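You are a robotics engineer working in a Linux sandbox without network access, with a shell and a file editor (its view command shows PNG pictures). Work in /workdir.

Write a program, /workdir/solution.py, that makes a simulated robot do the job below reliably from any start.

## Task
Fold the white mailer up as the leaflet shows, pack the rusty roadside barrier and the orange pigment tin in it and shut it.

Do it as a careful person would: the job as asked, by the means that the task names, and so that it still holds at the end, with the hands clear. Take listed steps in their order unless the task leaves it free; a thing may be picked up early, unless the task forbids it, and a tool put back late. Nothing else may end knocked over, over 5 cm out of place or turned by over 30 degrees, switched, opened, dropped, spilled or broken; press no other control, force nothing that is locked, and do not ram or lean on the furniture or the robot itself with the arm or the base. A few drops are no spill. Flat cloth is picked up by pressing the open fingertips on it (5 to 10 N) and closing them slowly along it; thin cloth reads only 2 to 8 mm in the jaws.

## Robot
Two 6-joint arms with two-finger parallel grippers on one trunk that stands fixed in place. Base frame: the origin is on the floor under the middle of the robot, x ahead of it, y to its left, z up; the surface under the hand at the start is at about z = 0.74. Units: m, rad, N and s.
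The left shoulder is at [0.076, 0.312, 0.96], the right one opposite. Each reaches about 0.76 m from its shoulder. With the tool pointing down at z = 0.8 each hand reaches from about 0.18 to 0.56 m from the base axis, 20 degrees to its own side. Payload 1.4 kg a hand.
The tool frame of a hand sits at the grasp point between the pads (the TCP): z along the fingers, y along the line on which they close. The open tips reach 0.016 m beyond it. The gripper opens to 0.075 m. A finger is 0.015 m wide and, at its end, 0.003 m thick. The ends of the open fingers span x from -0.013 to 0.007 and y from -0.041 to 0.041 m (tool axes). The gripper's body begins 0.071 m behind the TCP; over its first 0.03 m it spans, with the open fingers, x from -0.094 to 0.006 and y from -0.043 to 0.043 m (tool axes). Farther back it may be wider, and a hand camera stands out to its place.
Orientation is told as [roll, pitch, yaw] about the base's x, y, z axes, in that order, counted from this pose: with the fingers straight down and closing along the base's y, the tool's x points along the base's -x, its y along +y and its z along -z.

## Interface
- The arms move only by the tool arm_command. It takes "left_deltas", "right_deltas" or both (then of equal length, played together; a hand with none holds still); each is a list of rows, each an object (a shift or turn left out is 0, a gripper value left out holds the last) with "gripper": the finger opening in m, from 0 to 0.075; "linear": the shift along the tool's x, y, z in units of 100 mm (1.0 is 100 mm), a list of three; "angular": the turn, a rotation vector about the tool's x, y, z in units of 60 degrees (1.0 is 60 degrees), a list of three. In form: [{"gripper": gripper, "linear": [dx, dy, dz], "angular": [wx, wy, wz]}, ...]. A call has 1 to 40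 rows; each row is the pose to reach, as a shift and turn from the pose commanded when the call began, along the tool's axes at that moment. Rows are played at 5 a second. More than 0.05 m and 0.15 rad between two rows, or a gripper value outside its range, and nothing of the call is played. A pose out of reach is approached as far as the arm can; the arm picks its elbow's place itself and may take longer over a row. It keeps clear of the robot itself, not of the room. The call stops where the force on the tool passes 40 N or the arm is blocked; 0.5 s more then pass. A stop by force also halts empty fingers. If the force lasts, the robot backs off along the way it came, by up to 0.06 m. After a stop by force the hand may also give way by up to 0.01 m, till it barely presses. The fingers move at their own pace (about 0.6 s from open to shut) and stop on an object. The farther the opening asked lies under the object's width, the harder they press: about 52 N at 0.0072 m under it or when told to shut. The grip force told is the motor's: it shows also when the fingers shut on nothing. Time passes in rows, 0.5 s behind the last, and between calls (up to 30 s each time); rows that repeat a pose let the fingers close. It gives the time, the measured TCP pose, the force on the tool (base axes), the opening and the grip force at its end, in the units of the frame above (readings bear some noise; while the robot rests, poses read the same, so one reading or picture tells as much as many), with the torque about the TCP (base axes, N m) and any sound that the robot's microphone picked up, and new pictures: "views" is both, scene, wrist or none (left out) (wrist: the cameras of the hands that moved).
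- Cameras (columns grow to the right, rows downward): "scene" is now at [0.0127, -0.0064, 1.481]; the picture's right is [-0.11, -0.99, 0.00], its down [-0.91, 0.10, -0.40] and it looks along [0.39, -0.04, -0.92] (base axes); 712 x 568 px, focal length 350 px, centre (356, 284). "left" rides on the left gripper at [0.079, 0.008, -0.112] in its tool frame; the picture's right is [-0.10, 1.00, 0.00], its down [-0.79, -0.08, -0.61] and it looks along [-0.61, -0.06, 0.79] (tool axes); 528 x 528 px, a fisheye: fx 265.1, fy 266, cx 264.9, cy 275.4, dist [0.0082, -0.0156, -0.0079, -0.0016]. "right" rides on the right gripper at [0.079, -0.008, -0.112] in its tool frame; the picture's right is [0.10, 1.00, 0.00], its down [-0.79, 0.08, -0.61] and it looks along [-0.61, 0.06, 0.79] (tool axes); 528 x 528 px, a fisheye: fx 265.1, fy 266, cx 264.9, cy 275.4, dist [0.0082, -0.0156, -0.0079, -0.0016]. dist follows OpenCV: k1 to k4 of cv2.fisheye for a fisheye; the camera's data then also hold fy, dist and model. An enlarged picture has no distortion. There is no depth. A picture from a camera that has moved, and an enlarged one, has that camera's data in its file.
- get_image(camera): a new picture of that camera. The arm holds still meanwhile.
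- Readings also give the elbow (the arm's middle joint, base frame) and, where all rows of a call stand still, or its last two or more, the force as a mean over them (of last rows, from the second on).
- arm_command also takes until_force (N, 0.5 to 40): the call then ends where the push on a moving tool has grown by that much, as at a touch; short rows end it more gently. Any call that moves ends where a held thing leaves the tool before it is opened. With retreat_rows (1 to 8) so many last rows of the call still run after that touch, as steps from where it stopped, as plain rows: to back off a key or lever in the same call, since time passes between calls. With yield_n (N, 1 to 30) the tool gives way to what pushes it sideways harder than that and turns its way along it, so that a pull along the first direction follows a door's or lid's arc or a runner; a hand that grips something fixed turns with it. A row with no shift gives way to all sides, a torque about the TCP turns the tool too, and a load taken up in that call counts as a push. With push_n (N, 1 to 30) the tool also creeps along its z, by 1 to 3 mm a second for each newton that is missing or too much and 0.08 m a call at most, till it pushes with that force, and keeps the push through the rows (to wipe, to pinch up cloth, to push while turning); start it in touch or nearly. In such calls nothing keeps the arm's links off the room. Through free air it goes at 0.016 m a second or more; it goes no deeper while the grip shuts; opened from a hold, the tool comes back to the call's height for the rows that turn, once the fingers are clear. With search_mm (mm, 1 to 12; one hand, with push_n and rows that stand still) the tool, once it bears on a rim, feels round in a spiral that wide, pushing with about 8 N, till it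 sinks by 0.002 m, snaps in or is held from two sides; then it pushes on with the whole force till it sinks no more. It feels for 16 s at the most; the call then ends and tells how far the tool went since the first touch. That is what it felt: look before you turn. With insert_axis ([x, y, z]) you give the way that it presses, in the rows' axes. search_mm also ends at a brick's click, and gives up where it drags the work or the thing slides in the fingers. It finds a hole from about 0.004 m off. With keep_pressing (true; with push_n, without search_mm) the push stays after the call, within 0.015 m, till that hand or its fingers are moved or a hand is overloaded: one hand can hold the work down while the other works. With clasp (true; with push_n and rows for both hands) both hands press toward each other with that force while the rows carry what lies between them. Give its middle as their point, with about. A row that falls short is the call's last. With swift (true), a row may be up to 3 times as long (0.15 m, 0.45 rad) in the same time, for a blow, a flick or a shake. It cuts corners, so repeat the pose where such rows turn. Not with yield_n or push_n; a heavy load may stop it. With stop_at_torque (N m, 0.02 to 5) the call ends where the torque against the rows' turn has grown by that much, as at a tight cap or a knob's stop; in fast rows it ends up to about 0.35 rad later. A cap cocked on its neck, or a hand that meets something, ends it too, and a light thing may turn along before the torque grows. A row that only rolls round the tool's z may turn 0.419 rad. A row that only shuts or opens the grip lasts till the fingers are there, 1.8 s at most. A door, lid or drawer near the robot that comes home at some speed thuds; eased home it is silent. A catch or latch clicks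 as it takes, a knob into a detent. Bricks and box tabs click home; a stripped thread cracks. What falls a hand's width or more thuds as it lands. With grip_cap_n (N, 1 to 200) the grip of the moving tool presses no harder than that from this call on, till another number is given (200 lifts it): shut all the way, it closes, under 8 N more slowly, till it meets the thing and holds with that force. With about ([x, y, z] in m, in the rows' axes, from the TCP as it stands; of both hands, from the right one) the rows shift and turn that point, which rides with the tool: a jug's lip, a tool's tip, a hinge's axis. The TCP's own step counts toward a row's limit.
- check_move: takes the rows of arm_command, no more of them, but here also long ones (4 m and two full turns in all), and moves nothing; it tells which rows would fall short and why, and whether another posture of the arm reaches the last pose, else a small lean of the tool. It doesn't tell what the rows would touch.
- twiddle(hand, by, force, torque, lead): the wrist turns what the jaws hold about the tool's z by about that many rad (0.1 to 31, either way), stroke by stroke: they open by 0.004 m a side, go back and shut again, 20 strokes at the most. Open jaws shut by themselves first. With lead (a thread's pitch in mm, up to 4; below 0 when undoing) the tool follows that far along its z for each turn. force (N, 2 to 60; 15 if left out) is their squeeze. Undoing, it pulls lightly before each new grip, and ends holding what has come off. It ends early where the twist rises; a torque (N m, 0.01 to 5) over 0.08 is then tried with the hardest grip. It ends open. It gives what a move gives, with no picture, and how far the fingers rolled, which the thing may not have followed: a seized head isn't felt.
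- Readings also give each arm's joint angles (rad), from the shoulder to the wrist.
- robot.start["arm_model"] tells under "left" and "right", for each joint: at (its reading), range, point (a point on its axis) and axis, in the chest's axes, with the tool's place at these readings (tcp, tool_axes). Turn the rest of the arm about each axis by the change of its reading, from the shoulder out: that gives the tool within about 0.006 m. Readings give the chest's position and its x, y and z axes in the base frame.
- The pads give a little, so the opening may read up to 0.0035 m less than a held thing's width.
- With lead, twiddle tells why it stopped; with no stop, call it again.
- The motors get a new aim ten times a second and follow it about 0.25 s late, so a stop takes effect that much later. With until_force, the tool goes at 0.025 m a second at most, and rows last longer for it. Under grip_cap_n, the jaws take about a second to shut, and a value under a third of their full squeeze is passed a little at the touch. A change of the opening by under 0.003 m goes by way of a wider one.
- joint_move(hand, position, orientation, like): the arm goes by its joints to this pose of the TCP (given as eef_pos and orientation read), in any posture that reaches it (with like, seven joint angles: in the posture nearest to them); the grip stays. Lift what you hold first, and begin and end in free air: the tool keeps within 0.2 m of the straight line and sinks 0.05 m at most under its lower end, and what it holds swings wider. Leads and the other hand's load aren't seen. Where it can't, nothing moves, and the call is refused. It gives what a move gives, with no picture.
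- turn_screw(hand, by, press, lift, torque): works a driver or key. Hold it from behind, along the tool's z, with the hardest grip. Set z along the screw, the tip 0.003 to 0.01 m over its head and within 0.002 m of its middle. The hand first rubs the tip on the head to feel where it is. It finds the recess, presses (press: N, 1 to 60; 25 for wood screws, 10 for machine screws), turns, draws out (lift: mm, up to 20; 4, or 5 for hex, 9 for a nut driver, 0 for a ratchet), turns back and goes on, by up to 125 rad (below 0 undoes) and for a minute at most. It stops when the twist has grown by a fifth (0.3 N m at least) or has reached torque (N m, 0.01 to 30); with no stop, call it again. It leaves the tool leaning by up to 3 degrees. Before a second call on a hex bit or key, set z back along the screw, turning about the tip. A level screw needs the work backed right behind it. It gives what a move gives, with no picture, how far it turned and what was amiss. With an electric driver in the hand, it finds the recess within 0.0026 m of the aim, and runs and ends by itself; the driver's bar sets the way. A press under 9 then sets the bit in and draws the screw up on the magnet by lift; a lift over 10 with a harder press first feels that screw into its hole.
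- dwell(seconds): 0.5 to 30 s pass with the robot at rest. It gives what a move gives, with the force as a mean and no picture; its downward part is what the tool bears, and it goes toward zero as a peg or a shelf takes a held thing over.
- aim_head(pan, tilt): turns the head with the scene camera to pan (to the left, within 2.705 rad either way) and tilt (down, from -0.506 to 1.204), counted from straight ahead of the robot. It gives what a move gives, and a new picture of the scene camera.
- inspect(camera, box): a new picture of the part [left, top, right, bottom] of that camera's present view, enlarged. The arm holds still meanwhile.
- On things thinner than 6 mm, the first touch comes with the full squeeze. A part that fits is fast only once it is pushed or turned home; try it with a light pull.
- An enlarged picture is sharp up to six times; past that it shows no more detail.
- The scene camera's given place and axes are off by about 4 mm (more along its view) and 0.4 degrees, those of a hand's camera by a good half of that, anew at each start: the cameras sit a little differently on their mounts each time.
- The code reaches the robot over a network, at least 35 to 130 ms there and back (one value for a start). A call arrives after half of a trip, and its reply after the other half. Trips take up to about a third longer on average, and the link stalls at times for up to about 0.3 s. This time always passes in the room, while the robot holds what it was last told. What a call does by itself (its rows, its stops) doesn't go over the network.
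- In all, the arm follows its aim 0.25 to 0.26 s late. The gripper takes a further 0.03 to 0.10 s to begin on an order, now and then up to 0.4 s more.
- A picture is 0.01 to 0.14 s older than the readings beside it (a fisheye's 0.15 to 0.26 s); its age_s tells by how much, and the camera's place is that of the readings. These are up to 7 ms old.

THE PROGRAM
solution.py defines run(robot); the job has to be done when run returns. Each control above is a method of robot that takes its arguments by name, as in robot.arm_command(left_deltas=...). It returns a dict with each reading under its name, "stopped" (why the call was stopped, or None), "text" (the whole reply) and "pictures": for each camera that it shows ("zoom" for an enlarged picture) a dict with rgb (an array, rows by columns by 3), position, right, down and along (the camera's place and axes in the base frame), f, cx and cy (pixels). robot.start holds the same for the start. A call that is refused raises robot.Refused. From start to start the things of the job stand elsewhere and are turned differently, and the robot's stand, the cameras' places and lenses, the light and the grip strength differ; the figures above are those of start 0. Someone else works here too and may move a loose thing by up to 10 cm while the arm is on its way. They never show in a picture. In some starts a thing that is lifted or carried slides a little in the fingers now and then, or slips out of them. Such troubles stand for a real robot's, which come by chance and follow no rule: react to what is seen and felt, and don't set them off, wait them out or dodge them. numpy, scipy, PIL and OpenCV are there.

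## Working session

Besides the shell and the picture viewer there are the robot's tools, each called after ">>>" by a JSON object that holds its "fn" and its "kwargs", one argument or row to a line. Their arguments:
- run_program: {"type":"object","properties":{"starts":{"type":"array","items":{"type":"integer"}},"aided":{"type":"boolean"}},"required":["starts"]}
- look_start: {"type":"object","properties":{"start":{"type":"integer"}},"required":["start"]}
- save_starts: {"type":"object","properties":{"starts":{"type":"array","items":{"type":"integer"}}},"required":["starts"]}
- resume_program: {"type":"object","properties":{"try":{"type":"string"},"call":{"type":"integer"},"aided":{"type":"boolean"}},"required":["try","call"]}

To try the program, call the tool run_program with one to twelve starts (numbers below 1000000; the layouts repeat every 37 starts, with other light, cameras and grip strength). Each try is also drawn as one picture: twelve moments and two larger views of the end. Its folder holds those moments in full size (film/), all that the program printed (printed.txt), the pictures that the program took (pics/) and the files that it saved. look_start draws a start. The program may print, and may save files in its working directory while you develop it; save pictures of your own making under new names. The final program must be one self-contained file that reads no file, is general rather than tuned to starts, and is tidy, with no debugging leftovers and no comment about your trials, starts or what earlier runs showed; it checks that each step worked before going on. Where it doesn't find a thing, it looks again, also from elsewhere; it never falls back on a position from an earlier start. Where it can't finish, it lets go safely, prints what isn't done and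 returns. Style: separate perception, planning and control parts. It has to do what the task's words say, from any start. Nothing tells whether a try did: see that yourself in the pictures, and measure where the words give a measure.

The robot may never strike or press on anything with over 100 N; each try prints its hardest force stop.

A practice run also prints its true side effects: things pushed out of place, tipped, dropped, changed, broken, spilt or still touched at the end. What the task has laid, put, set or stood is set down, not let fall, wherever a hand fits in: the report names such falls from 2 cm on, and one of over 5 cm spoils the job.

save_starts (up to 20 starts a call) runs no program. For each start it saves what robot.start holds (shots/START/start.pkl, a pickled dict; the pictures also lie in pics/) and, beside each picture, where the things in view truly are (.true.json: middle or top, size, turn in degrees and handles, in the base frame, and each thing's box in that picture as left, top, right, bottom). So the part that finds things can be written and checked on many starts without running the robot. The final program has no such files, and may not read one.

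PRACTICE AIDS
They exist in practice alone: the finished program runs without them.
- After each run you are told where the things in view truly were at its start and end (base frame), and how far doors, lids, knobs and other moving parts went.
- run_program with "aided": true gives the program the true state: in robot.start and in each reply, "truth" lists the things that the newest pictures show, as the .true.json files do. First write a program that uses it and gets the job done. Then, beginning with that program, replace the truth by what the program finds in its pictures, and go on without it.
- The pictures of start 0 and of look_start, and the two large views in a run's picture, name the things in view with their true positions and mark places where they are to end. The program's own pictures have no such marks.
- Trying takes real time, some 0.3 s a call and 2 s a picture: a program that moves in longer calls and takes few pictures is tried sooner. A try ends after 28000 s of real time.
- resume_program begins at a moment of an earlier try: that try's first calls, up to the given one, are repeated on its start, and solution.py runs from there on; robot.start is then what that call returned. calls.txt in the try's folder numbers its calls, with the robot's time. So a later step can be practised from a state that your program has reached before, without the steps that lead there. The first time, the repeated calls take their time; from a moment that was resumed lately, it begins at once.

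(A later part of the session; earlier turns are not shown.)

View /workdir/pics/m.png

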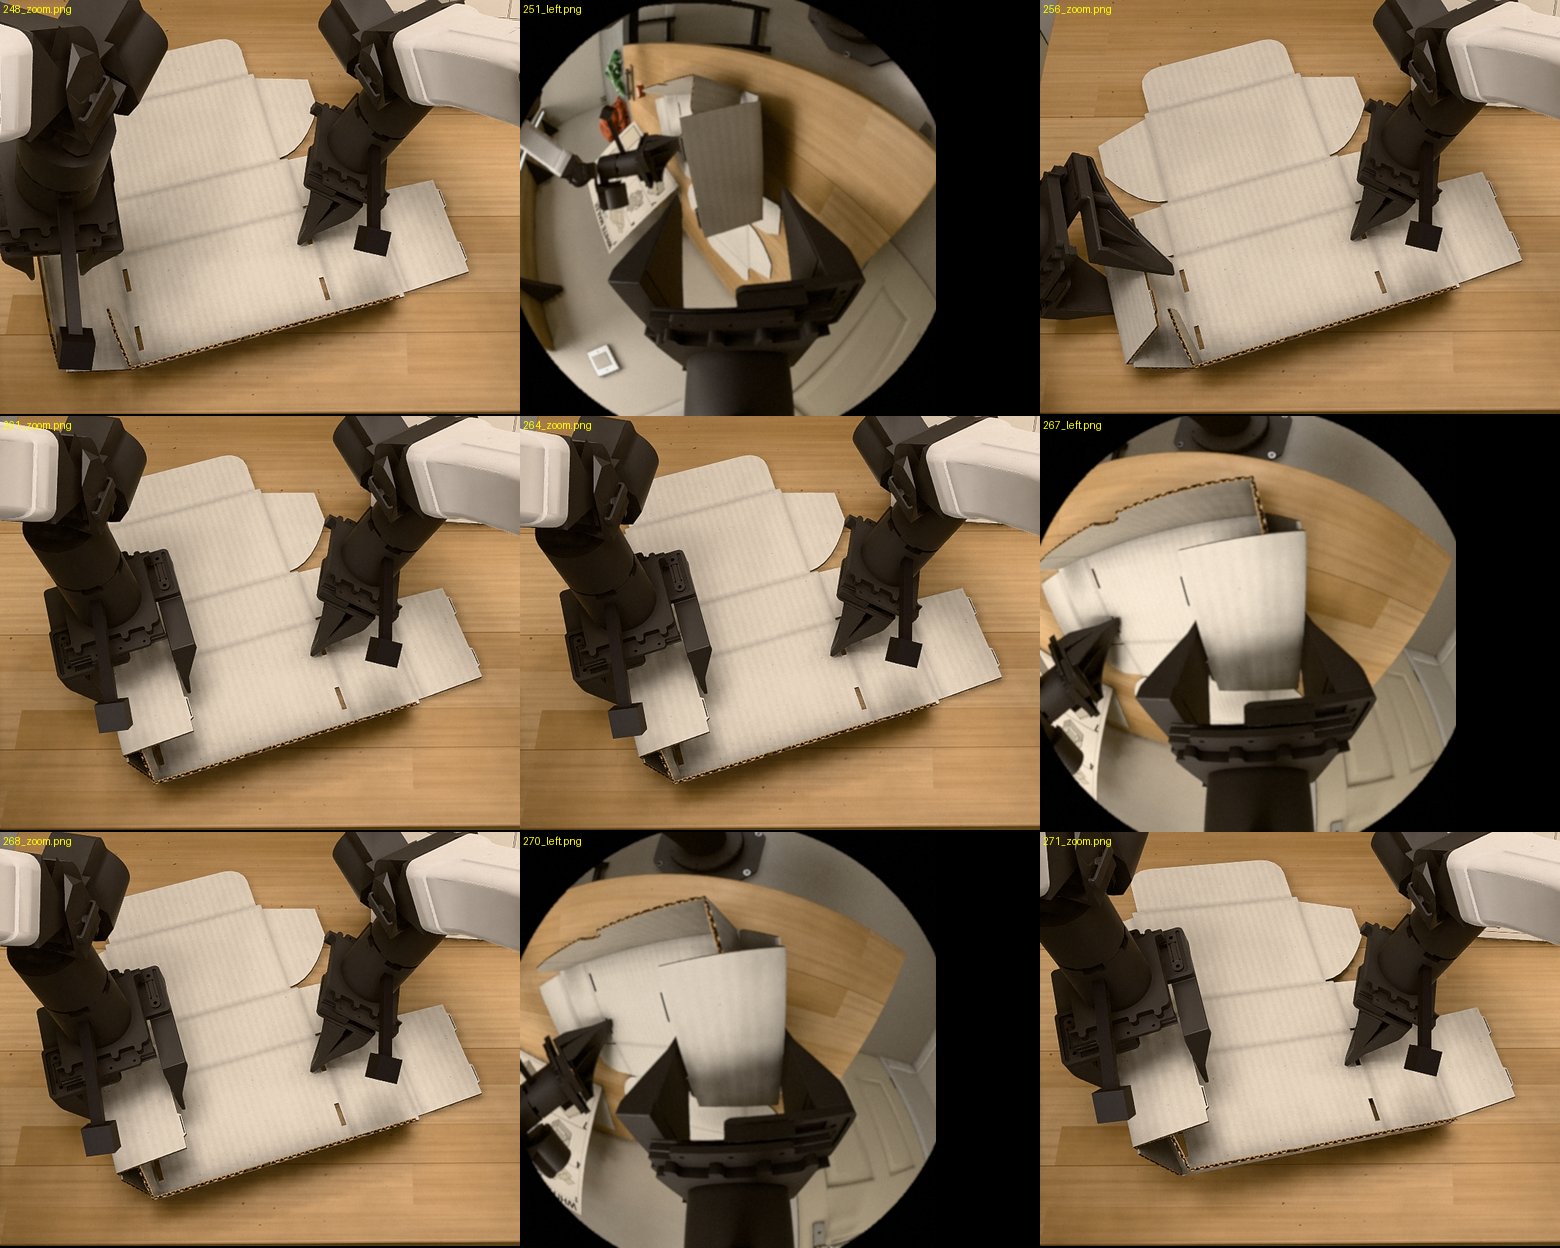

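```bash
cd /workdir; cat dev/core.py dev/model.py dev/strokes.py
```

```text
import numpy as np
import cv2
from scipy.optimize import least_squares
from scipy.spatial.transform import Rotation

DOWN = np.diag([-1.0, 1.0, -1.0])
UP = np.array([0.0, 0.0, 1.0])
HANDS = ("left", "right")
MM = 0.001
TABLE = 0.74
OPEN = 75.0


def unit(v):
    v = np.asarray(v, float)
    return v / np.linalg.norm(v, axis=-1, keepdims=True)


def column(v):
    return np.asarray(v, float)[..., None]


def vector(*parts):
    return np.stack(np.broadcast_arrays(*parts), -1).astype(float)


def sind(degrees):
    return np.sin(np.radians(degrees))


def cosd(degrees):
    return np.cos(np.radians(degrees))


def turned(R, v):
    return np.einsum("...ij,...j->...i", R, v)


def rot(axis, angle):
    return cv2.Rodrigues(unit(axis) * float(angle))[0]


def rotvec(R):
    return Rotation.from_matrix(R).as_rotvec()


def from_rpy(rpy):
    return Rotation.from_euler("xyz", rpy).as_matrix() @ DOWN


def to_rpy(R):
    return Rotation.from_matrix(R @ DOWN).as_euler("xyz")


def tool_frame(z, y):
    z = unit(z)
    y = unit(y - z * np.sum(y * z, -1, keepdims=True))
    return np.stack(np.broadcast_arrays(np.cross(y, z), y, z), -1)


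class Kinematics:
    """One arm in closed form. Its angles are swing, shoulder, elbow, wrist pitch, wrist yaw and roll."""

    UPPER, FORE, FORE_BEND, WRIST = 0.264, np.hypot(0.245, 0.06), np.arctan2(0.06, 0.245), 0.074
    SHOULDER = np.array([0.02, 0.96])
    TCP = np.array([0.044, 0.0, 0.1663])
    LOW = np.radians([-145, -88, 2, -88, -88, -118])
    HIGH = np.radians([145, 118, 175, 88, 88, 118])
    STIFFNESS = np.array([80.0, 80.0, 80.0, 10.0, 10.0, 10.0])
    FLEX = np.array([0.0, 0.0, 0.0, 0.012, 0.012, 0.012])
    FRICTION = np.radians([0.08, 0.42, 0.33, 0.18, 0.2, 0.22])

    def __init__(self, hand):
        self.side = 1 if hand == "left" else -1
        self.base = np.array([0.06, 0.3 * self.side, 0.0])

    def from_reading(self, angles):
        swing, shoulder, _, elbow, pitch, yaw, roll = angles
        return np.array([-self.side * swing, shoulder, elbow, pitch, self.side * (yaw - np.pi / 2), -self.side * roll])

    def forward(self, q):
        """The TCP, the tool's axes, and a point and the axis of each joint."""
        q = np.asarray(q, float)[..., None]
        swing, shoulder, elbow, pitch, yaw, roll = (q[..., i, :] for i in range(6))
        ahead = np.concatenate([np.cos(swing), np.sin(swing), 0 * swing], -1)
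        across = np.cross(UP, ahead)

        def dipped(angle):
            return ahead * np.cos(angle) - UP * np.sin(angle)
        fore = shoulder + elbow - np.pi / 2
        link, back = dipped(fore + pitch), dipped(fore + pitch - np.pi / 2)
        points = [self.base + 0 * ahead, self.base + ahead * self.SHOULDER[0] + UP * self.SHOULDER[1]]
        points.append(points[-1] + self.UPPER * dipped(shoulder - np.pi / 2))
        points.append(points[-1] + self.FORE * dipped(fore - self.FORE_BEND))
        points += [points[-1] + self.WRIST * link] * 2
        z = link * np.cos(yaw) + across * np.sin(yaw)
        x = -back * np.cos(roll) - np.cross(z, back) * np.sin(roll)
        R = np.stack([x, np.cross(z, x), z], -1)
        axes = [UP + 0 * ahead, across, across, across, back, z]
        return points[-1] + R @ self.TCP, R, np.stack(points, -2), np.stack(axes, -2)

    def inverse(self, p, R):
        """The angles for a pose, and how far (rad) they keep from the limits; below 0 it is out of reach."""
        wrist = p - R @ self.TCP - self.base
        swing = np.arctan2(wrist[..., 1], wrist[..., 0])
        ahead = np.stack([np.cos(swing), np.sin(swing), 0 * swing], -1)
        z = R[..., 2]
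        yaw = np.arcsin(np.clip(np.sum(z * np.cross(UP, ahead), -1), -1, 1))
        dip = (np.arctan2(-z[..., 2], np.sum(z * ahead, -1)) + np.pi / 2) % (2 * np.pi) - np.pi / 2
        back = ahead * np.sin(dip)[..., None] + UP * np.cos(dip)[..., None]
        roll = np.arctan2(-np.sum(np.cross(z, back) * R[..., 0], -1), -np.sum(back * R[..., 0], -1))
        out = np.hypot(wrist[..., 0], wrist[..., 1]) - self.WRIST * np.cos(dip) - self.SHOULDER[0]
        rise = wrist[..., 2] + self.WRIST * np.sin(dip) - self.SHOULDER[1]
        span = np.hypot(out, rise)
        bend = np.arccos(np.clip((span ** 2 - self.UPPER ** 2 - self.FORE ** 2) / (2 * self.UPPER * self.FORE), -1, 1))
        shoulder = np.arctan2(out, rise) - np.arctan2(self.FORE * np.sin(bend), self.UPPER + self.FORE * np.cos(bend))
        elbow = bend + self.FORE_BEND
        q = np.stack([swing, shoulder, elbow, dip - (shoulder + elbow - np.pi / 2), yaw, roll], -1)
        margin = np.minimum(q - self.LOW, self.HIGH - q).min(-1)
        return q, np.minimum(margin, (self.UPPER + self.FORE - 0.004 - span) * 6)


    def torques(self, q, point, force):
        """What a force at a point of the tool (tool axes, from the TCP) does to each joint."""
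        p, R, points, axes = self.forward(q)
        return np.cross(axes, (p + turned(R, point))[..., None, :] - points) @ force

    def sag(self, q):
        return self.FLEX * self.torques(q, np.array([-0.044, 0.0, -0.096]), -8.8 * UP)

CARD = 0.003


def arc(centre, radius, start, end, count=6):
    a = np.radians(np.linspace(start, end, count))
    return list(zip(centre[0] + radius * np.cos(a), centre[1] + radius * np.sin(a)))


def mirrored(half):
    """The whole of a line that is given on its +X side."""
    return half + [(-x, y) for x, y in half[::-1]]


class Panel:
    """A stiff piece of the blank: its crease and its cut edges, in millimetres on the flat blank."""

    def __init__(self, name, parent, pivot, outward, cuts, outline=None):
        self.name, self.parent = name, parent
        self.pivot = np.r_[pivot, 0.0] / 1000
        self.outward = np.r_[outward, 0.0]
        self.axis = np.cross(self.outward, UP)
        self.outline = np.array(outline or cuts[0], float) / 1000
        self.cuts = [np.array(c, float) / 1000 for c in cuts]
        self.corner = self.outline.min(0)
        size = np.ceil((self.outline.max(0) - self.corner) * 2000).astype(int) + 1
        self.mask = np.zeros(size[::-1], np.uint8)
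        cv2.fillPoly(self.mask, [np.round((self.outline - self.corner) * 2000).astype(np.int32)], 1)

    def holds(self, xy):
        i = np.round((xy - self.corner) * 2000).astype(int)
        inside = ((i >= 0) & (i < self.mask.shape[::-1])).all(-1)
        inside[inside] = self.mask[i[inside][:, 1], i[inside][:, 0]] > 0
        return inside


def blank_panels():
    """X runs along the front wall, Y toward the lid, from the middle of the floor."""
    front_edge = mirrored([(94.8, -126.9)] + arc((0, -126.9), 10.8, 0, 75, 4))
    panels = [
        Panel("floor", None, (0, 0), (1, 0), [], mirrored([(98.3, -61.5), (98.3, 61.5)])),
        Panel("front", "floor", (0, -61.5), (0, -1), [front_edge], front_edge + [(-94.8, -61.5), (94.8, -61.5)]),
        Panel("back", "floor", (0, 61.5), (0, 1), [], mirrored([(94.8, 61.5), (94.8, 126.5)])),
        Panel("lid", "back", (0, 126.5), (0, 1), [], mirrored([(87.5, 126.5), (87.5, 246.5)])),
        Panel("flap", "lid", (0, 246.5), (0, 1), [mirrored([(83.1, 248.5)] + arc((61.1, 285), 22, 0, 90))]),
    ]
    for side, s in (("left", -1), ("right", 1)):
        def line(points, t=1):
            return [(s * x, t * y) for x, y in points]

        def both(points):
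            return line(points) + line(points[::-1], -1)
        for end, t in (("front", -1), ("back", 1)):
            ear = line([(97, 65), (149.5, 65), (153.5, 69), (153.5, 109), (128.5, 122.8), (97, 124.8)], t)
            panels.append(Panel(f"{side} {end} ear", end, (s * 94.8, t * 94.5), (s, 0), [ear],
                                line([(94.8, 65)], t) + ear + line([(94.8, 125)], t)))
        inner = both([(170.1, 59), (234.7, 56.3)])
        rim = line([(171, 59), (234.7, 56.3), (234.7, 45)])
        wing = line([(89, 129.5), (104, 134.4), (120, 146.3), (133, 162), (144, 181), (144, 221.2), (89, 241)])
        panels += [
            Panel(side + " wall", "floor", (s * 98.3, 0), (s, 0),
                  [line([(99, 63.3), (163.3, 63.3)], t) for t in (1, -1)], both([(98.3, 63.3), (163.3, 63.3)])),
            Panel(side + " top", side + " wall", (s * 163.3, 0), (s, 0), [], both([(163.3, 59), (170.1, 59)])),
            Panel(side + " inner", side + " top", (s * 170.1, 0), (s, 0),
                  [rim, both([(234.7, 19)]), [(x, -y) for x, y in rim]], inner),
            Panel(side + " wing", "lid", (s * 87.5, 185), (s, 0), [wing],
                  line([(87.5, 129)]) + wing + line([(87.5, 242)])),
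        ]
    return panels


PANELS = blank_panels()
INDEX = {p.name: i for i, p in enumerate(PANELS)}


def ancestry():
    table = np.zeros((len(PANELS), len(PANELS)), bool)
    for i, p in enumerate(PANELS[1:], 1):
        table[i] = table[INDEX[p.parent]]
        table[i, i] = True
    return table


CARRIED_BY = ancestry()


class Mailer:
    """Where the floor lies and how far each crease is folded; frames take the flat blank to each panel's place."""

    def __init__(self, origin, R, angles=None):
        self.origin, self.R = np.array(origin, float), np.array(R, float)
        self.angles = np.zeros(len(PANELS)) if angles is None else np.array(angles, float)
        self.yaw = np.degrees(np.arctan2(self.R[1, 0], self.R[0, 0]))
        self.frames = [(self.R, self.origin + self.R[:, 2] * CARD / 2)]
        for p, angle in zip(PANELS[1:], self.angles[1:]):
            R, t = self.frames[INDEX[p.parent]]
            fold = rot(p.axis, angle)
            self.frames.append((R @ fold, t + R @ (p.pivot - fold @ p.pivot)))

    def __getitem__(self, name):
        return float(np.degrees(self.angles[INDEX[name]]))

    def folded(self, changes):
        angles = self.angles.copy()
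        for name, degrees in changes.items():
            angles[INDEX[name]] = np.radians(degrees)
        return Mailer(self.origin, self.R, angles)

    def laid(self, x, y, yaw):
        return Mailer([x, y, TABLE], rot(UP, np.radians(yaw)), self.angles)

    def toward(self, other, share):
        turn = cv2.Rodrigues(rotvec(other.R @ self.R.T) * share)[0]
        return Mailer(self.origin + share * (other.origin - self.origin), turn @ self.R,
                      self.angles + share * (other.angles - self.angles))

    def at(self, x, y, z=0.0):
        """The point so many millimetres from the floor's middle, in the mailer's axes."""
        return self.origin + self.way(x, y, z) * MM

    def way(self, x, y, z=0.0):
        return vector(x, y, z) @ self.R.T

    def axes(self, name):
        """A panel's directions: along its crease, away from its crease and toward the inside."""
        panel, R = PANELS[INDEX[name]], self.frames[INDEX[name]][0]
        return R @ panel.axis, R @ panel.outward, R[:, 2]

    def on(self, name, along, out, inside=0.0):
        """The point so many millimetres from the middle of a panel's crease, in the panel's directions."""
        R, t = self.frames[INDEX[name]]
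        return t + R @ PANELS[INDEX[name]].pivot + vector(along, out, inside) @ np.array(self.axes(name)) * MM


def sprung_back(folded):
    """The angle at which a crease comes to rest after it was folded so far."""
    return max(0.0, 0.6 * (folded - 16))


def corners_of(mailer):
    return np.vstack([p.outline @ R[:, :2].T + t for p, (R, t) in zip(PANELS, mailer.frames)])


TIP = (1, 0, 16)
FLIP = (-1, 1)
LENGTHS = {"front": 65.4, "inner": 64.6, "wing": 56.5, "flap": 60.5, "ear": 58.7, "lid": 150.0}


def between(states, step=12.0):
    """These states of the mailer with others between, no more than so many degrees or millimetres apart."""
    way = [states[0]]
    for a, b in zip(states[:-1], states[1:]):
        change = max(np.degrees(np.abs(b.angles - a.angles).sum() + np.linalg.norm(rotvec(b.R @ a.R.T))),
                     np.linalg.norm(b.origin - a.origin) / MM / 2)
        count = max(1, int(np.ceil(change / step)))
        way += [a.toward(b, (i + 1) / count) for i in range(count)]
    return way


def flat_on(mailer, name, pitch, flip):
    """Tool axes with the pads flat on a panel, the fingers pointing at its crease but for the pitch."""
    along, out, inside = mailer.axes(name)
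    return tool_frame(column(sind(pitch)) * along - column(cosd(pitch)) * out, column(np.sign(flip)) * inside)


def drawn_back(step, distances, opening, mailer=None, touch=None):
    return [Step(step.p - step.R[..., 2] * d * MM, step.R, (0, 0, 0), opening, mailer or step.mailer,
                 step.touch if touch is None else touch) for d in distances]


def lowest_corner(R):
    return 1 + 5 * np.clip(-R[..., 2, 0] / 0.15, -1, 1)


def pinch_stroke(mailer, name, turn, along, pitch, flip, held=None, gap=2.5, press=26.0):
    """Pinches a panel that lies low between its edge and its crease, and tips it up about the inner fingertip."""
    parent, rest = PANELS[INDEX[name]].parent, mailer[name]
    flat = mailer.folded({name: 0})
    touch = ("table", name, parent, PANELS[INDEX[parent]].parent)
    edge = LENGTHS[name.split()[-1]] * cosd(rest)
    gap = max(gap, (OPEN - edge) / 2 - 2)

    def step(lean, height, opening, state, push=0.0, share=1.0, speed=0.05):
        R = flat_on(mailer.folded({name: 90 + lean}), name, pitch, flip)
        inner = edge + gap - OPEN if opening == OPEN else edge - opening
        place = flat.on(name, along, inner + (1 - share) * opening / 2, height + 1.5)
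        return Step(place, R, vector(lowest_corner(R), share * np.sign(flip) * opening / 2, 16), opening, state,
                    touch, -push * UP, speed)
    tips = [step(lean, 0, held or OPEN - 2 * gap, mailer.folded({name: rest + lean}), press,
                 speed=0.003 if 0 < lean < 3 and rest < 5 else 0.03)
            for lean in (-2, *np.linspace(2, turn, 5))]
    after = mailer.folded({name: sprung_back(rest + turn)})
    return {"hover": [step(-3, 30 + 65 * sind(rest), OPEN, mailer), step(-3, 8, OPEN, mailer)],
            "land": [step(-3, 0, OPEN, mailer, speed=0.02), step(-3, -1, OPEN, mailer, press, 0.45, 0.03)],
            "tip": tips,
            "leave": [step(turn, 1, OPEN, after), step(turn / 2, 15, OPEN, after, speed=0.1),
                      step(-3, 30 + 65 * sind(after[name]), OPEN, after, speed=0.1)]}


def grip_stroke(rest, states, name, along, out, pitch, flip, push=None, touch=()):
    """Takes a raised panel between the pads, leads it through these states and lets go in the last.

    push gives for a state the force with which the hand bears down while a crease turns.
    """
    touch = (name, *touch)

    def step(state, force=(0, 0, 0), aside=0.0):
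        return Step(state.on(name, along, out, aside), flat_on(state, name, pitch, flip), TIP, 0, state, touch, force)
    span = LENGTHS[name.split()[-1]]
    astray = (rest.on(name, *np.array([(-25, span), (25, span), (0, 30)]).T) - states[0].on(name, 0, 0)) @ states[0].axes(name)[2] / MM
    turning = [np.any(a.angles != b.angles) for a, b in zip(states[:-2], states[1:])]
    forces = [push(state) if push and turns else np.zeros(3) for state, turns in zip(states[1:], turning)]
    return {"reach": drawn_back(step(states[0], aside=(astray.min() + astray.max()) / 2), (60, 35, 15, 0),
                                min(np.ptp(astray) + 30, OPEN), rest),
            "lead": [step(state, force) for state, force in zip(states, [np.zeros(3), *forces, np.zeros(3)])],
            "leave": drawn_back(step(states[-1]), (0, 25, 55), 36)}


def leaning(mailer, lean_x, lean_y, roll):
    """Tool axes with the hand leaning toward the mailer's X and Y, and the jaws turned from its X."""
    z = -mailer.way(np.tan(np.radians(lean_x)), np.tan(np.radians(lean_y)), 1.0)
    return tool_frame(z, mailer.way(cosd(roll), sind(roll)))


def pin_stroke(states, x, y, lean_x, lean_y, roll, press=20.0):
    """Presses the floor to the table with shut fingertips while the mailer goes through these states."""
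    R = leaning(states[0], lean_x, lean_y, roll)

    def step(state, height, push=0.0, speed=0.08):
        return Step(state.at(x, y, 3 + height), R, vector(lowest_corner(R), 0, 16), 0, state, ("table", "floor"),
                    -push * UP, speed)
    return {"hover": [step(states[0], height) for height in (85, 45, 8)],
            "land": [step(states[0], 0, 0, 0.02), step(states[0], -1, press, 0.03)],
            "stay": [step(state, -1, press) for state in states[1:]],
            "leave": [step(states[-1], height) for height in (3, 45, 85)]}


def roll_stroke(mailer, side, along, pitch, flip, tilt=54.0):
    """Scoops a side wall upright with one finger, then presses its inner wall over and home with the other."""
    wall, top, roll = (f"{side} {part}" for part in ("wall", "top", "inner"))
    touch = wall, top, roll, side + " front ear", side + " back ear"
    inward = mailer.folded({wall: 90}).axes(wall)[2]

    def step(angle, lean, opening, state, push=(0, 0), out=46):
        R = flat_on(mailer.folded({wall: 90 - lean}), wall, pitch, flip)
        return Step(mailer.folded({wall: angle}).on(wall, along, out, -1.5), R,
                    vector(1, -np.sign(flip) * opening / 2, 16), opening, state, touch,
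                    push[0] * inward - push[1] * UP, 0.05)

    def rolled(total):
        return mailer.folded({wall: 90, top: (total - 75) * 6 / 7, roll: 75 + (total - 75) / 7})
    angles = np.linspace(mailer[wall], 90, 5)
    return {"reach": drawn_back(step(mailer[wall] - 10, tilt, OPEN, mailer), (70, 45, 20, 0), OPEN),
            "scoop": [step(a, tilt, OPEN, mailer.folded({wall: a}), (i, 0)) for i, a in enumerate(angles)],
            "over": [step(90, tilt, opening, rolled(75), (4, 0)) for opening in (60, 45)]
            + [step(90, tilt * share, 45, rolled(125 - 50 * share), (3.5, 4 - 3 * share)) for share in (0.75, 0.5, 0.25, 0)],
            "home": [step(90, 0, opening, rolled(total), (3, 4), 42) for opening, total in ((33, 140), (22, 160), (11, 180))],
            "leave": drawn_back(step(90, 0, 10, rolled(180)), (0, 30, 60), 30)}
```

```bash
cd /workdir; cat dev/plan.py dev/ctrl.py dev/work.py dev/job.py dev/e12.py
```

```text
def hand_balls():
    """Balls that fill the hand, in tool axes: x, y, z, radius, and the finger (-1 or 1) that each rides on."""
    balls = []
    for depth, count in ((1.5, 2), (8, 3), (16, 3), (25, 4), (36, 4), (48, 4), (62, 5), (76, 5)):
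        radius = 1.5 + depth / 8
        far = np.interp(depth, (0, 56, 71), (-5, -55, -95))
        balls += [(x, s * radius, 16 - depth, radius, s) for s in (-1, 1)
                  for x in np.linspace(7 - radius, far + 1.4 * radius, count)]
    balls += [(x, y, -86, 17, 0) for x in (-81, -57, -33, -9) for y in (-31, 0, 31)]
    balls += [(-44, 0, z, 33, 0) for z in (-115, -140)]
    balls += [(x, 0, -95 - 0.4 * x, 10, 0) for x in (15, 32, 49, 66)] + [(85, 0, -125, 21, 0)]
    return np.array(balls) * [MM, MM, MM, MM, 1]


HAND = hand_balls()
LINKS = np.array([(4.0, 0.04), (3.5, 0.04), (3.0, 0.042), (2.75, 0.04), (2.5, 0.042), (2.25, 0.048), (2.0, 0.06),
                  (1.7, 0.045)])
RADII = np.r_[HAND[:, 3], LINKS[:, 1]]
FINGERS = np.r_[HAND[:, 4] != 0, np.zeros(len(LINKS), bool)]
SLACK = np.where(FINGERS, 0.006, 0.016)


def arm_balls(kin, q, opening):
    p, R, points, _ = kin.forward(q)
    local = HAND[:, :3] + HAND[:, 4:] * [0, opening * MM / 2, 0]
    near, share = np.floor(LINKS[:, 0]).astype(int), LINKS[:, :1] % 1
    links = points[..., near, :] * (1 - share) + points[..., near + 1, :] * share
    return np.concatenate([p[..., None, :] + local @ np.swapaxes(R, -1, -2), links], -2)


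def panel_fields():
    """For each panel the distance to its outline on a millimetre grid round its middle."""
    grid = np.stack(np.meshgrid(np.arange(-160, 161), np.arange(-160, 161), indexing="ij"), -1) * MM
    middles = np.array([np.r_[(p.outline.min(0) + p.outline.max(0)) / 2, 0] for p in PANELS])
    fields = [cv2.distanceTransform((~p.holds(grid + m[:2])).astype(np.uint8), cv2.DIST_L2, 5) * MM
              for p, m in zip(PANELS, middles)]
    return middles, np.array(fields)


MIDDLES, FIELDS = panel_fields()


def card_gaps(mailer, points):
    """The distance of each point from each panel."""
    R, t = (np.array(v) for v in zip(*mailer.frames))
    local = (points @ R - (np.einsum("pi,pij->pj", t, R) + MIDDLES)[:, None]).astype(np.float32)
    i = np.clip(local[..., :2] * 1000 + 160.5, 0, 320).astype(np.int32)
    aside = FIELDS[np.arange(len(PANELS))[:, None], i[..., 0], i[..., 1]]
    return np.hypot(aside, np.maximum(np.abs(local[..., 2]) - CARD / 2, 0))


class Block:
    """An upright box."""

    def __init__(self, centre, size, yaw=0.0):
        self.centre, self.half, self.yaw = np.array(centre, float), np.array(size, float) / 2, yaw
        self.R = rot(UP, yaw)

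    def gaps(self, points):
        beyond = np.abs((points - self.centre) @ self.R) - self.half
        return np.linalg.norm(np.maximum(beyond, 0), axis=-1) + np.minimum(beyond.max(-1), 0)


TRUNK = [Block((0.045, 0, 0.66), (0.23, 0.82, 0.46)), Block((0, 0, 1.2), (0.14, 0.14, 0.7)),
         Block((0.06, 0.3, 0.93), (0.13, 0.13, 0.16)), Block((0.06, -0.3, 0.93), (0.13, 0.13, 0.16))]


class Step:
    """A point of the tool (tip: mm, tool axes) at a place, with the push it gives there and the mailer's state."""

    def __init__(self, place, R, tip, opening, mailer, touch=(), push=(0, 0, 0), speed=0.05):
        self.R, self.tip, self.opening, self.mailer = R, np.asarray(tip, float) * MM, opening, mailer
        self.p = place - turned(R, self.tip)
        self.touch, self.push, self.speed = touch, np.asarray(push, float), speed


class Room:
    """What the hands must keep clear of."""

    def __init__(self):
        self.blocks = {}

    def gaps(self, balls, mailer, touch=(), others=None):
        """How far each ball keeps from everything, in units of its slack."""
        gap = balls[..., 2] - TABLE + np.where(FINGERS & ("table" in touch), 1.0, 0.0)
        for name, block in self.blocks.items():
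            gap = np.minimum(gap, block.gaps(balls) + np.where(FINGERS & (name in touch), 1.0, 0.0))
        for block in TRUNK:
            gap[..., :-2] = np.minimum(gap[..., :-2], block.gaps(balls[..., :-2, :]))
        if mailer is not None:
            card = card_gaps(mailer, balls.reshape(-1, 3)).reshape((-1,) + balls.shape[:-1])
            card[[INDEX[name] for name in touch if name in INDEX]] += FINGERS
            gap = np.minimum(gap, card.min(0))
        if others is not None:
            centres, radii = others
            flat = balls.reshape(-1, 3)
            apart = np.sum(flat ** 2, 1)[:, None] + np.sum(centres ** 2, 1) - 2 * flat @ centres.T
            gap = np.minimum(gap, (np.sqrt(np.maximum(apart, 0)) - radii - 0.008).min(1).reshape(gap.shape))
        return (gap - RADII) / SLACK


def steps_of(stroke):
    return [step for part in stroke.values() for step in part]


class Planner:
    def __init__(self, room):
        self.room = room
        self.kin = {hand: Kinematics(hand) for hand in HANDS}
        self.random = np.random.default_rng(0)

    def swept(self, hand, steps):
        """The balls of an arm all along its steps, as an obstacle for the other arm."""
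        kin = self.kin[hand]
        keep = ~FINGERS | (np.arange(len(RADII)) % 3 == 0)
        balls = [arm_balls(kin, kin.inverse(s.p, s.R)[0], s.opening)[keep] for s in steps]
        return np.concatenate(balls), np.tile(RADII[keep], len(steps))

    def judge(self, hand, steps, cost, others, shortlist):
        """Adds what the joint limits and the gaps cost; only the most hopeful few are checked for gaps."""
        kin, count = self.kin[hand], len(cost)
        p = np.stack([np.broadcast_to(s.p, (count, 3)) for s in steps])
        R = np.stack([np.broadcast_to(s.R, (count, 3, 3)) for s in steps])
        q, margin = kin.inverse(p, R)
        leap = np.abs(np.diff(q, axis=0)).max((0, 2)) > 1.5 if len(steps) > 1 else False
        margin = np.where(leap, -1.0, margin.min(0))
        cost = cost + 10 * np.maximum(1 - margin / 0.2, 0) ** 2 + 100 * (margin < 0.01)
        order = np.argsort(cost)[:shortlist]
        gap = np.min([self.room.gaps(arm_balls(kin, q[i, order], s.opening), s.mailer, s.touch, others)
                      for i, s in enumerate(steps)], 0)
        crowding = np.maximum(1 - gap, 0) ** 2
        return order, cost[order] + 10 * crowding.max(1) + 10 * crowding.mean(1) + 100 * (gap.min(1) < 0)

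    def choose(self, hand, build, ranges, others=None, rounds=5):
        """The best values for build(**values); a range is (low, high) or (low, high, liked, how far off costs 1).

        Gives the cost and the values. From a cost of 100 on, the stroke can't be done.
        """
        low, high, liked, leeway = np.array([(*r, 0, np.inf)[:4] for r in ranges.values()], float).T
        values = self.random.uniform(low, high, (600, len(low)))
        for i in range(rounds):
            cost = np.sum(((values - liked) / leeway) ** 2, 1)
            steps = steps_of(build(**dict(zip(ranges, values.T))))
            order, cost = self.judge(hand, steps, cost, others, 40 if i else 150)
            best = values[order[np.argsort(cost)[:5]]]
            mutants = best[self.random.integers(0, 5, 35)] + self.random.normal(size=(35, len(low))) * (
                high - low) * 0.15 * 0.6 ** i
            values = np.vstack([best, np.clip(mutants, low, high)])
        return cost.min(), dict(zip(ranges, best[0]))

    def route(self, hand, start, goal, opening, mailer, others):
        """Joint angles to pass through on a free way from start to goal, or None."""
        kin = self.kin[hand]

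        def gaps(q):
            return self.room.gaps(arm_balls(kin, q, opening), mailer, (), others).min(-1)

        def free(way):
            for a, b in zip(way[:-1], way[1:]):
                q = np.linspace(a, b, int(np.abs(b - a).max() / 0.035) + 2)
                need = np.minimum(0.8, np.minimum(*(g - 0.2 + np.abs(q - end).max(1) * 10 for g, end in ends)))
                if (gaps(q) < need).any():
                    return False
            return True
        ends = [(gaps(q), q) for q in (start, goal)]
        if free([start, goal]):
            return [goal]
        for count, scatter in ((1, 0.2), (2, 0.2), (1, 0.5), (2, 0.4), (2, 0.7)):
            share = self.random.uniform(0, 1, (300, 1, 1)) if count == 1 else np.array([[[0.05], [0.95]]])
            vias = start + share * (goal - start) + self.random.normal(size=(300, count, 6)) * scatter
            vias = np.clip(vias, kin.LOW + 0.1, kin.HIGH - 0.1)
            vias = vias[(gaps(vias) > 1.5).all(1) & (vias[..., 2] > 0.6).all(1)]
            ways = [np.vstack([start, via, goal]) for via in vias]
            ways.sort(key=lambda way: np.linalg.norm(np.diff(way, axis=0) * [2, 2, 2, 1, 1, 0.5], axis=1).sum())
            for way in ways[:50]:
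                if free(way):
                    return list(way[1:])
        return None

    def lookouts(self, hand, mailer, count):
        """Postures, as unlike as may be, from which the hand's camera sees the mailer well."""
        kin, n = self.kin[hand], 6000
        p = mailer.origin + self.random.uniform((-0.2, -0.25, 0.09), (0.1, 0.25, 0.17), (n, 3))
        R = leaning(mailer, *self.random.uniform((-45, -45, -180), (45, 45, 180), (n, 3)).T)
        q, margin = kin.inverse(p, R)
        camera, sight = p + R @ [0.08, 0, -0.11], R @ [-0.45, 0, 0.89]
        aside = np.linalg.norm(camera + sight * (TABLE - camera[:, 2:]) / sight[:, 2:] - mailer.at(0, 40), axis=1)
        q = q[np.argsort(aside + (margin < 0.15) + (sight[:, 2] > -0.5))[:min(300, np.sum(margin > 0.15) // 4)]]
        q = q[self.room.gaps(arm_balls(kin, q, OPEN), mailer).min(1) > 2.5]
        chosen = [q[0]]
        while len(chosen) < count:
            apart = np.linalg.norm((q[:, None] - chosen) * [2, 2, 2, 1.5, 1.5, 0.7], axis=2)
            chosen.append(q[apart.min(1).argmax()])
        return chosen[:1] + sorted(chosen[1:], key=lambda posture: posture[5])


class Arm:
    """What is known of one arm: its errors, its last command and the true angles that this aims at."""

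    def __init__(self, hand, reading):
        self.hand, self.kin = hand, Kinematics(hand)
        self.offsets = np.zeros(6)
        self.trim, self.drag, self.torque, self.shift = np.zeros(6), np.zeros(6), np.zeros(6), np.zeros(3)
        self.read(reading)
        self.aim, self.target, self.opening, self.adrift = self.pose, self.angles(), min(self.width, OPEN), True

    def read(self, reading):
        self.pose = np.array(reading[self.hand + "_eef_pos"]), from_rpy(reading[self.hand + "_orientation"])
        self.measured = self.kin.inverse(*self.pose)[0]
        self.width = reading[self.hand + "_grip_width"] / MM
        self.force = np.array(reading[self.hand + "_force"])

    def reoffset(self, offsets):
        self.target, self.offsets = self.target + offsets - self.offsets, offsets

    def angles(self):
        return self.measured + self.offsets + self.kin.sag(self.measured) - self.kin.FLEX * self.torque

    def place(self, tip=(0, 0, 0)):
        p, R = self.kin.forward(self.angles())[:2]
        return p + self.shift + R @ tip * MM

    def command(self, q, torque):
        """The pose to ask for, so that the soft joints come to rest at q under this load."""
        self.drag = np.clip(self.drag + (q - self.target) / 0.002, -1, 1)
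        self.target, self.torque = q, torque
        give = torque * (1 / self.kin.STIFFNESS + self.kin.FLEX) + self.kin.FRICTION * self.drag + self.trim
        return self.kin.forward(q - self.offsets - self.kin.sag(q - self.offsets) + give)[:2]

    def goal(self, step):
        q = self.kin.inverse(step.p - self.shift, step.R)[0]
        return q, self.kin.torques(q, step.tip, step.push), step.opening, step.speed


class Hands:
    """Plays steps on the arms."""

    def __init__(self, robot):
        self.robot, self.reply = robot, robot.start
        self.arms = {hand: Arm(hand, robot.start) for hand in HANDS}

    def __getitem__(self, hand):
        return self.arms[hand]

    def play(self, rows, **options):
        """Rows are (position, axes, opening) for each hand. Tells whether all of them ran."""
        for first in range(0, len(next(iter(rows.values()))), 40):
            for hand, poses in rows.items():
                p0, R0 = self[hand].aim
                options[hand + "_deltas"] = [
                    {"gripper": float(opening * MM), "linear": (R0.T @ (p - p0) * 10).tolist(),
                     "angular": (rotvec(R0.T @ R) * 3 / np.pi).tolist()} for p, R, opening in poses[first:first + 40]]
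            self.reply = self.robot.arm_command(**options)
            for arm in self.arms.values():
                arm.read(self.reply)
            for hand, poses in rows.items():
                *self[hand].aim, self[hand].opening = poses[first:first + 40][-1]
            if self.reply["stopped"]:
                for hand in rows:
                    arm = self[hand]
                    arm.torque = np.zeros(6)
                    arm.aim, arm.target, arm.adrift = arm.pose, arm.angles(), True
                return False
        return True

    def run(self, goals, **options):
        """Goals are (angles, torques, opening, speed), as many for each hand."""
        rows = {hand: [] for hand in goals}
        for legs in zip(*goals.values()):
            count = 1
            for hand, (q, torque, _, speed) in zip(goals, legs):
                arm = self[hand]
                ends = np.array([arm.target + arm.torque / arm.kin.STIFFNESS, q + torque / arm.kin.STIFFNESS])
                p, R = arm.kin.forward(np.linspace(*ends, 9))[:2]
                shift = 8 * np.linalg.norm(np.diff(p, axis=0), axis=1).max()
                turn = 8 * np.linalg.norm(rotvec(R[1:] @ R[:-1].transpose(0, 2, 1)), axis=1).max()
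                count = max(count, int(np.ceil(max(shift / (0.2 * speed), turn / min(0.12, 2 * speed)))))
            for hand, (q, torque, opening, _) in zip(goals, legs):
                arm = self[hand]
                for qi, ti in zip(np.linspace(arm.target, q, count + 1)[1:],
                                  np.linspace(arm.torque, torque, count + 1)[1:]):
                    rows[hand].append((*arm.command(qi, ti), opening))
        return self.play(rows, **options)

    def follow(self, hand, steps, **options):
        return self.run({hand: [self[hand].goal(step) for step in steps]}, **options)

    def travel(self, hand, way, opening):
        """Goes through free air by these joint angles."""
        arm = self[hand]
        arm.trim = np.zeros(6)
        done = self.run({hand: [(q, np.zeros(6), opening, 0.18) for q in way + way[-1:]]})
        if done and (arm.adrift or np.abs(arm.angles() - arm.target).max() > 0.03):
            arm.aim, arm.adrift = arm.kin.forward(arm.measured + arm.kin.FRICTION * arm.drag)[:2], False
            arm.target = arm.angles()
            done = self.run({hand: [(way[-1], np.zeros(6), opening, 0.18)]})
        return done

    def settle(self, hand, within=0.001):
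        """Works off what the joints' friction leaves of the last move in free air."""
        arm = self[hand]
        for _ in range(3):
            miss = arm.target - arm.angles()
            if np.linalg.norm(arm.kin.forward(arm.target)[0] + arm.shift - arm.place()) < within:
                break
            off = np.abs(miss) > 0.0012
            arm.trim = arm.trim + 0.8 * np.clip(miss, -0.02, 0.02) * off
            arm.drag = np.where(off, np.clip(arm.drag + 1.2 * np.sign(miss), -1, 1), arm.drag)
            self.play({hand: [(*arm.command(arm.target, arm.torque), arm.opening)]})

    def anchor(self, hand, step):
        """Takes a hand that has made contact to be where this step has it."""
        arm = self[hand]
        arm.shift = arm.shift + step.p + step.R @ step.tip - arm.place(step.tip / MM)

    def squeeze(self, hand, opening, force=200):
        """Moves the fingers alone and gives the width that they come to."""
        self.play({hand: [(*self[hand].aim, opening)] * 2}, grip_cap_n=force)
        return self[hand].width


class Stuck(Exception):
    """A step can't be done."""


def other(hand):
    return HANDS[1 - HANDS.index(hand)]


class Workplace:
    """What the robot knows of the table, and its ways to look and to get about."""

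    def __init__(self, robot):
        self.hands, self.room = Hands(robot), Room()
        self.eyes, self.planner = Eyes(robot, self.hands), Planner(self.room)
        self.mailer = self.wood = self.table = None

    def obstacle(self, hand):
        """The other arm as it stands."""
        arm = self.hands[other(hand)]
        return arm_balls(arm.kin, arm.angles(), arm.width), RADII

    def go(self, hand, q, opening):
        arm = self.hands[hand]
        way = self.planner.route(hand, arm.target, q, max(opening, arm.width), self.mailer, self.obstacle(hand))
        if way is None or not self.hands.travel(hand, way, opening):
            raise Stuck(f"the {hand} hand finds no free way")

    def go_to(self, hand, step):
        self.hands[hand].shift = np.zeros(3)
        self.go(hand, self.hands[hand].goal(step)[0], step.opening)

    def park(self, hand):
        kin = self.hands[hand].kin
        self.go(hand, kin.inverse(np.array([0.17, 0.55 * kin.side, 1.0]), rot(UP, 0.9 * kin.side) @ DOWN)[0], OPEN)

    def survey(self):
        """Finds the table, the blank, the leaflet and the goods with the arms out of the way."""
        for hand in HANDS:
            self.park(hand)
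        for pan, tilt in ((0.0, 1.15), (0.3, 1.1), (-0.3, 1.1)):
            view = self.eyes.scene(pan, tilt)
            top = Overhead(view, (0.1, -0.6), (0.95, 0.75), 0.005)
            self.wood = wood_colour(top)
            self.mailer = None if self.wood is None else find_blank(top, self.wood)
            if self.mailer is not None:
                break
        else:
            raise Stuck("the flat mailer isn't to be seen")
        self.table = near, far, right, left = find_table(top, self.wood)
        leaflet = find_leaflet(top, self.wood, self.table, covered_by(self.mailer, view, top, 0.02))
        self.room.blocks["next table"] = Block((0.6, right - 0.33, TABLE), (0.8, 0.6, 0.18))
        self.room.blocks["leaflet"] = leaflet or Block((far - 0.11, right + 0.24, 0.875), (0.26, 0.5, 0.27))
        self.room.blocks.update(find_goods(view, self.wood, self.table, self.mailer))

    def calibrate(self):
        """Learns the errors of both arms and all cameras from the outline of the flat blank."""
        sights, mounts = [], {}
        for hand in HANDS:
            measured = []
            for q in self.planner.lookouts(hand, self.mailer, 6):
                self.go(hand, q, OPEN)
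                view, read = self.eyes.raw(hand)
                measured += [e for e in [self.eyes.learn_mount(hand, view, read)] if e is not None]
                mounts[hand] = np.median(measured, 0) if measured else np.zeros(3)
                sight = self.eyes.sight(hand, view, read, self.mailer)
                if sight is not None:
                    sights.append(sight)
                    self.mailer = self.eyes.calibrate(sights, self.mailer, {h: mounts.get(h, np.zeros(3)) for h in HANDS})
            self.park(hand)
        self.eyes.calibrate_head(self.mailer)
        return sights

    def look(self, hand=None, unsure=None, pose_spread=ON_TABLE, scene=True):
        """Brings the mailer's state up to date, and the place of the hand that looks."""
        views = [self.eyes.wrist(hand)] if hand else []
        hub = views[0].hub if hand else None
        if scene:
            views.append(self.eyes.close_up(corners_of(self.mailer)))
        self.mailer, agreed, expected = self.eyes.track(self.mailer, views, unsure or {}, pose_spread)
        if hand:
            self.hands[hand].shift = views[0].hub - hub
        return views, agreed, expected


class Job(Workplace):
    def best(self, build, ranges, hands=HANDS, beside=None):
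        """The hand and the values with which a stroke is done best, or None; build takes the mailer first."""
        plans = [(*self.planner.choose(hand, lambda **v: build(self.mailer, **v), ranges, beside), hand) for hand in hands]
        cost, values, hand = min(plans, key=lambda plan: plan[0])
        return (hand, lambda mailer, **more: build(mailer, **values, **more)) if cost < 100 else None

    def approach(self, plan, what, pose_spread=ON_TABLE):
        """Goes to where a stroke begins and fits the stroke to what the hand sees from there."""
        if plan is None:
            raise Stuck(f"no hand can get at {what}")
        hand, build = plan
        self.go_to(hand, steps_of(build(self.mailer))[0])
        self.look(hand, pose_spread=pose_spread, scene=False)
        return plan

    def through(self, mailer, changes):
        """The mailer's states as these changes are made one after the other."""
        states = [mailer]
        for change in changes:
            states.append(states[-1].folded(change) if isinstance(change, dict) else states[-1].laid(*change))
        return between(states[1:], 15)

    def lift_edge(self, name, spots, hands=HANDS):
        """Pinches a flat panel up till it rests high enough to be gripped."""
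        for _ in range(6):
            if self.mailer[name] > 27:
                return
            plan = self.best(lambda m, **v: pinch_stroke(m, name, 48, **v),
                             dict(along=(*spots, np.mean(spots), 40), pitch=(-35, 35, 0, 12), flip=FLIP), hands)
            hand, build = self.approach(plan, name)
            stroke, rest = build(self.mailer), self.mailer[name]
            self.hands.follow(hand, stroke["hover"])
            self.hands.settle(hand)
            self.hands.follow(hand, stroke["land"])
            stroke = build(self.mailer, held=self.hands.squeeze(hand, 40, 12))
            tell(self, hand, "shut")
            self.hands.anchor(hand, stroke["tip"][0])
            for step in stroke["tip"]:
                step.opening = 40
            self.hands.follow(hand, stroke["tip"])
            tell(self, hand, "tipped")
            self.hands.follow(hand, stroke["leave"], grip_cap_n=200)
            self.mailer = stroke["leave"][-1].mailer
            self.look(hand, {name: (rest - 3, self.mailer[name] + 30)})
        raise Stuck(f"the {name} doesn't come up")

    def grip_plan(self, name, changes, ranges, hands=HANDS, **options):
        return self.best(lambda m, **v: grip_stroke(m, self.through(m, changes), name, **v, **options),
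                         dict(ranges, flip=FLIP), hands)

    def lead(self, plan, name, each=False):
        hand, build = self.approach(plan, name)
        stroke = build(self.mailer)
        self.hands.follow(hand, stroke["reach"])
        self.hands.follow(hand, stroke["lead"][:1])
        self.hands.squeeze(hand, 0)
        tell(self, hand, "gripped")
        for steps in ([[s] for s in stroke["lead"][1:]] if each else [stroke["lead"][1:]]):
            self.hands.follow(hand, steps)
            tell(self, hand, "led")
        self.hands.follow(hand, stroke["leave"])
        self.mailer = stroke["leave"][-1].mailer
        return hand

    def pin(self, plan, x, y):
        """Holds the floor down with the hand that the plan leaves free."""
        steps = steps_of(plan[1](self.mailer))
        states = [self.mailer] + [step.mailer for step in steps[4:-3:2]]
        ranges = dict(x=x, y=y, lean_x=(-35, 35, 0, 15), lean_y=(-35, 35, 0, 15), roll=(-180, 180))
        hand, build = self.approach(self.best(lambda m, **v: pin_stroke([m] + states[1:], **v), ranges, [other(plan[0])],
                                              self.planner.swept(plan[0], steps)), "the floor")
        stroke = build(self.mailer)
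        self.hands.follow(hand, stroke["hover"] + stroke["land"])
        tell(self, hand, "pinned")
        return hand, stroke["leave"]
down=lambda s:-8*UP
def ear(J):
    n='left front ear'; J.mailer=J.mailer.folded({'left top':0,'left inner':75,'left wall':0})
    p=J.grip_plan(n,[{n:0,'front':86},{n:160},{n:88,'front':75}],dict(along=(-12,0),out=(28,45),pitch=(55,125,90,30)),['left'])
    h2,leave=J.pin(p,(-60,80),(-20,45))
    h=J.lead(p,n,True); J.hands.follow(h2,leave); J.look(h,{n:(50,110),'front':(50,95)})
def side(J):
    J.park('right')
    p=J.grip_plan('left inner',[{'left inner':75},{'left wall':40,'left inner':65},{'left wall':75,'left inner':65},{'left wall':38,'left inner':72}],dict(along=(-45,45,0,60),out=(25,40),pitch=(-45,45,0,30)),['left'])
    J.held=J.pin(p,(-20,58),(-20,45))
    h=J.lead(p,'inner',True); J.look(h,{'left wall':(15,60),'left inner':(50,90)})
def roll(J):
    p=J.best(lambda m,**v:roll_stroke(m,'left',**v),dict(along=(-30,30,0,30),pitch=(-35,35,0,20),flip=FLIP),['left'])
    h,b=J.approach(p,'roll'); s=b(J.mailer); H=J.hands; H.follow(h,s['reach']); H.follow(h,s['scoop']); tell(J,h,'scoop')
    for k,st in enumerate(s['over']+s['home']):
        H.follow(h,[st],grip_cap_n=25); tell(J,h,f"o={st.opening:.0f}")
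        if k in (1,5,7): snap(J)
    H.squeeze(h,0); tell(J,h,'squeezed'); snap(J,h); checkpoint(J,'sq'); H.follow(h,s['leave']); tell(J,h,'left'); snap(J,h)
def run(robot):
    stages(robot,Job,[('front',0),('ear',ear),('side',side),('roll',roll)])
```

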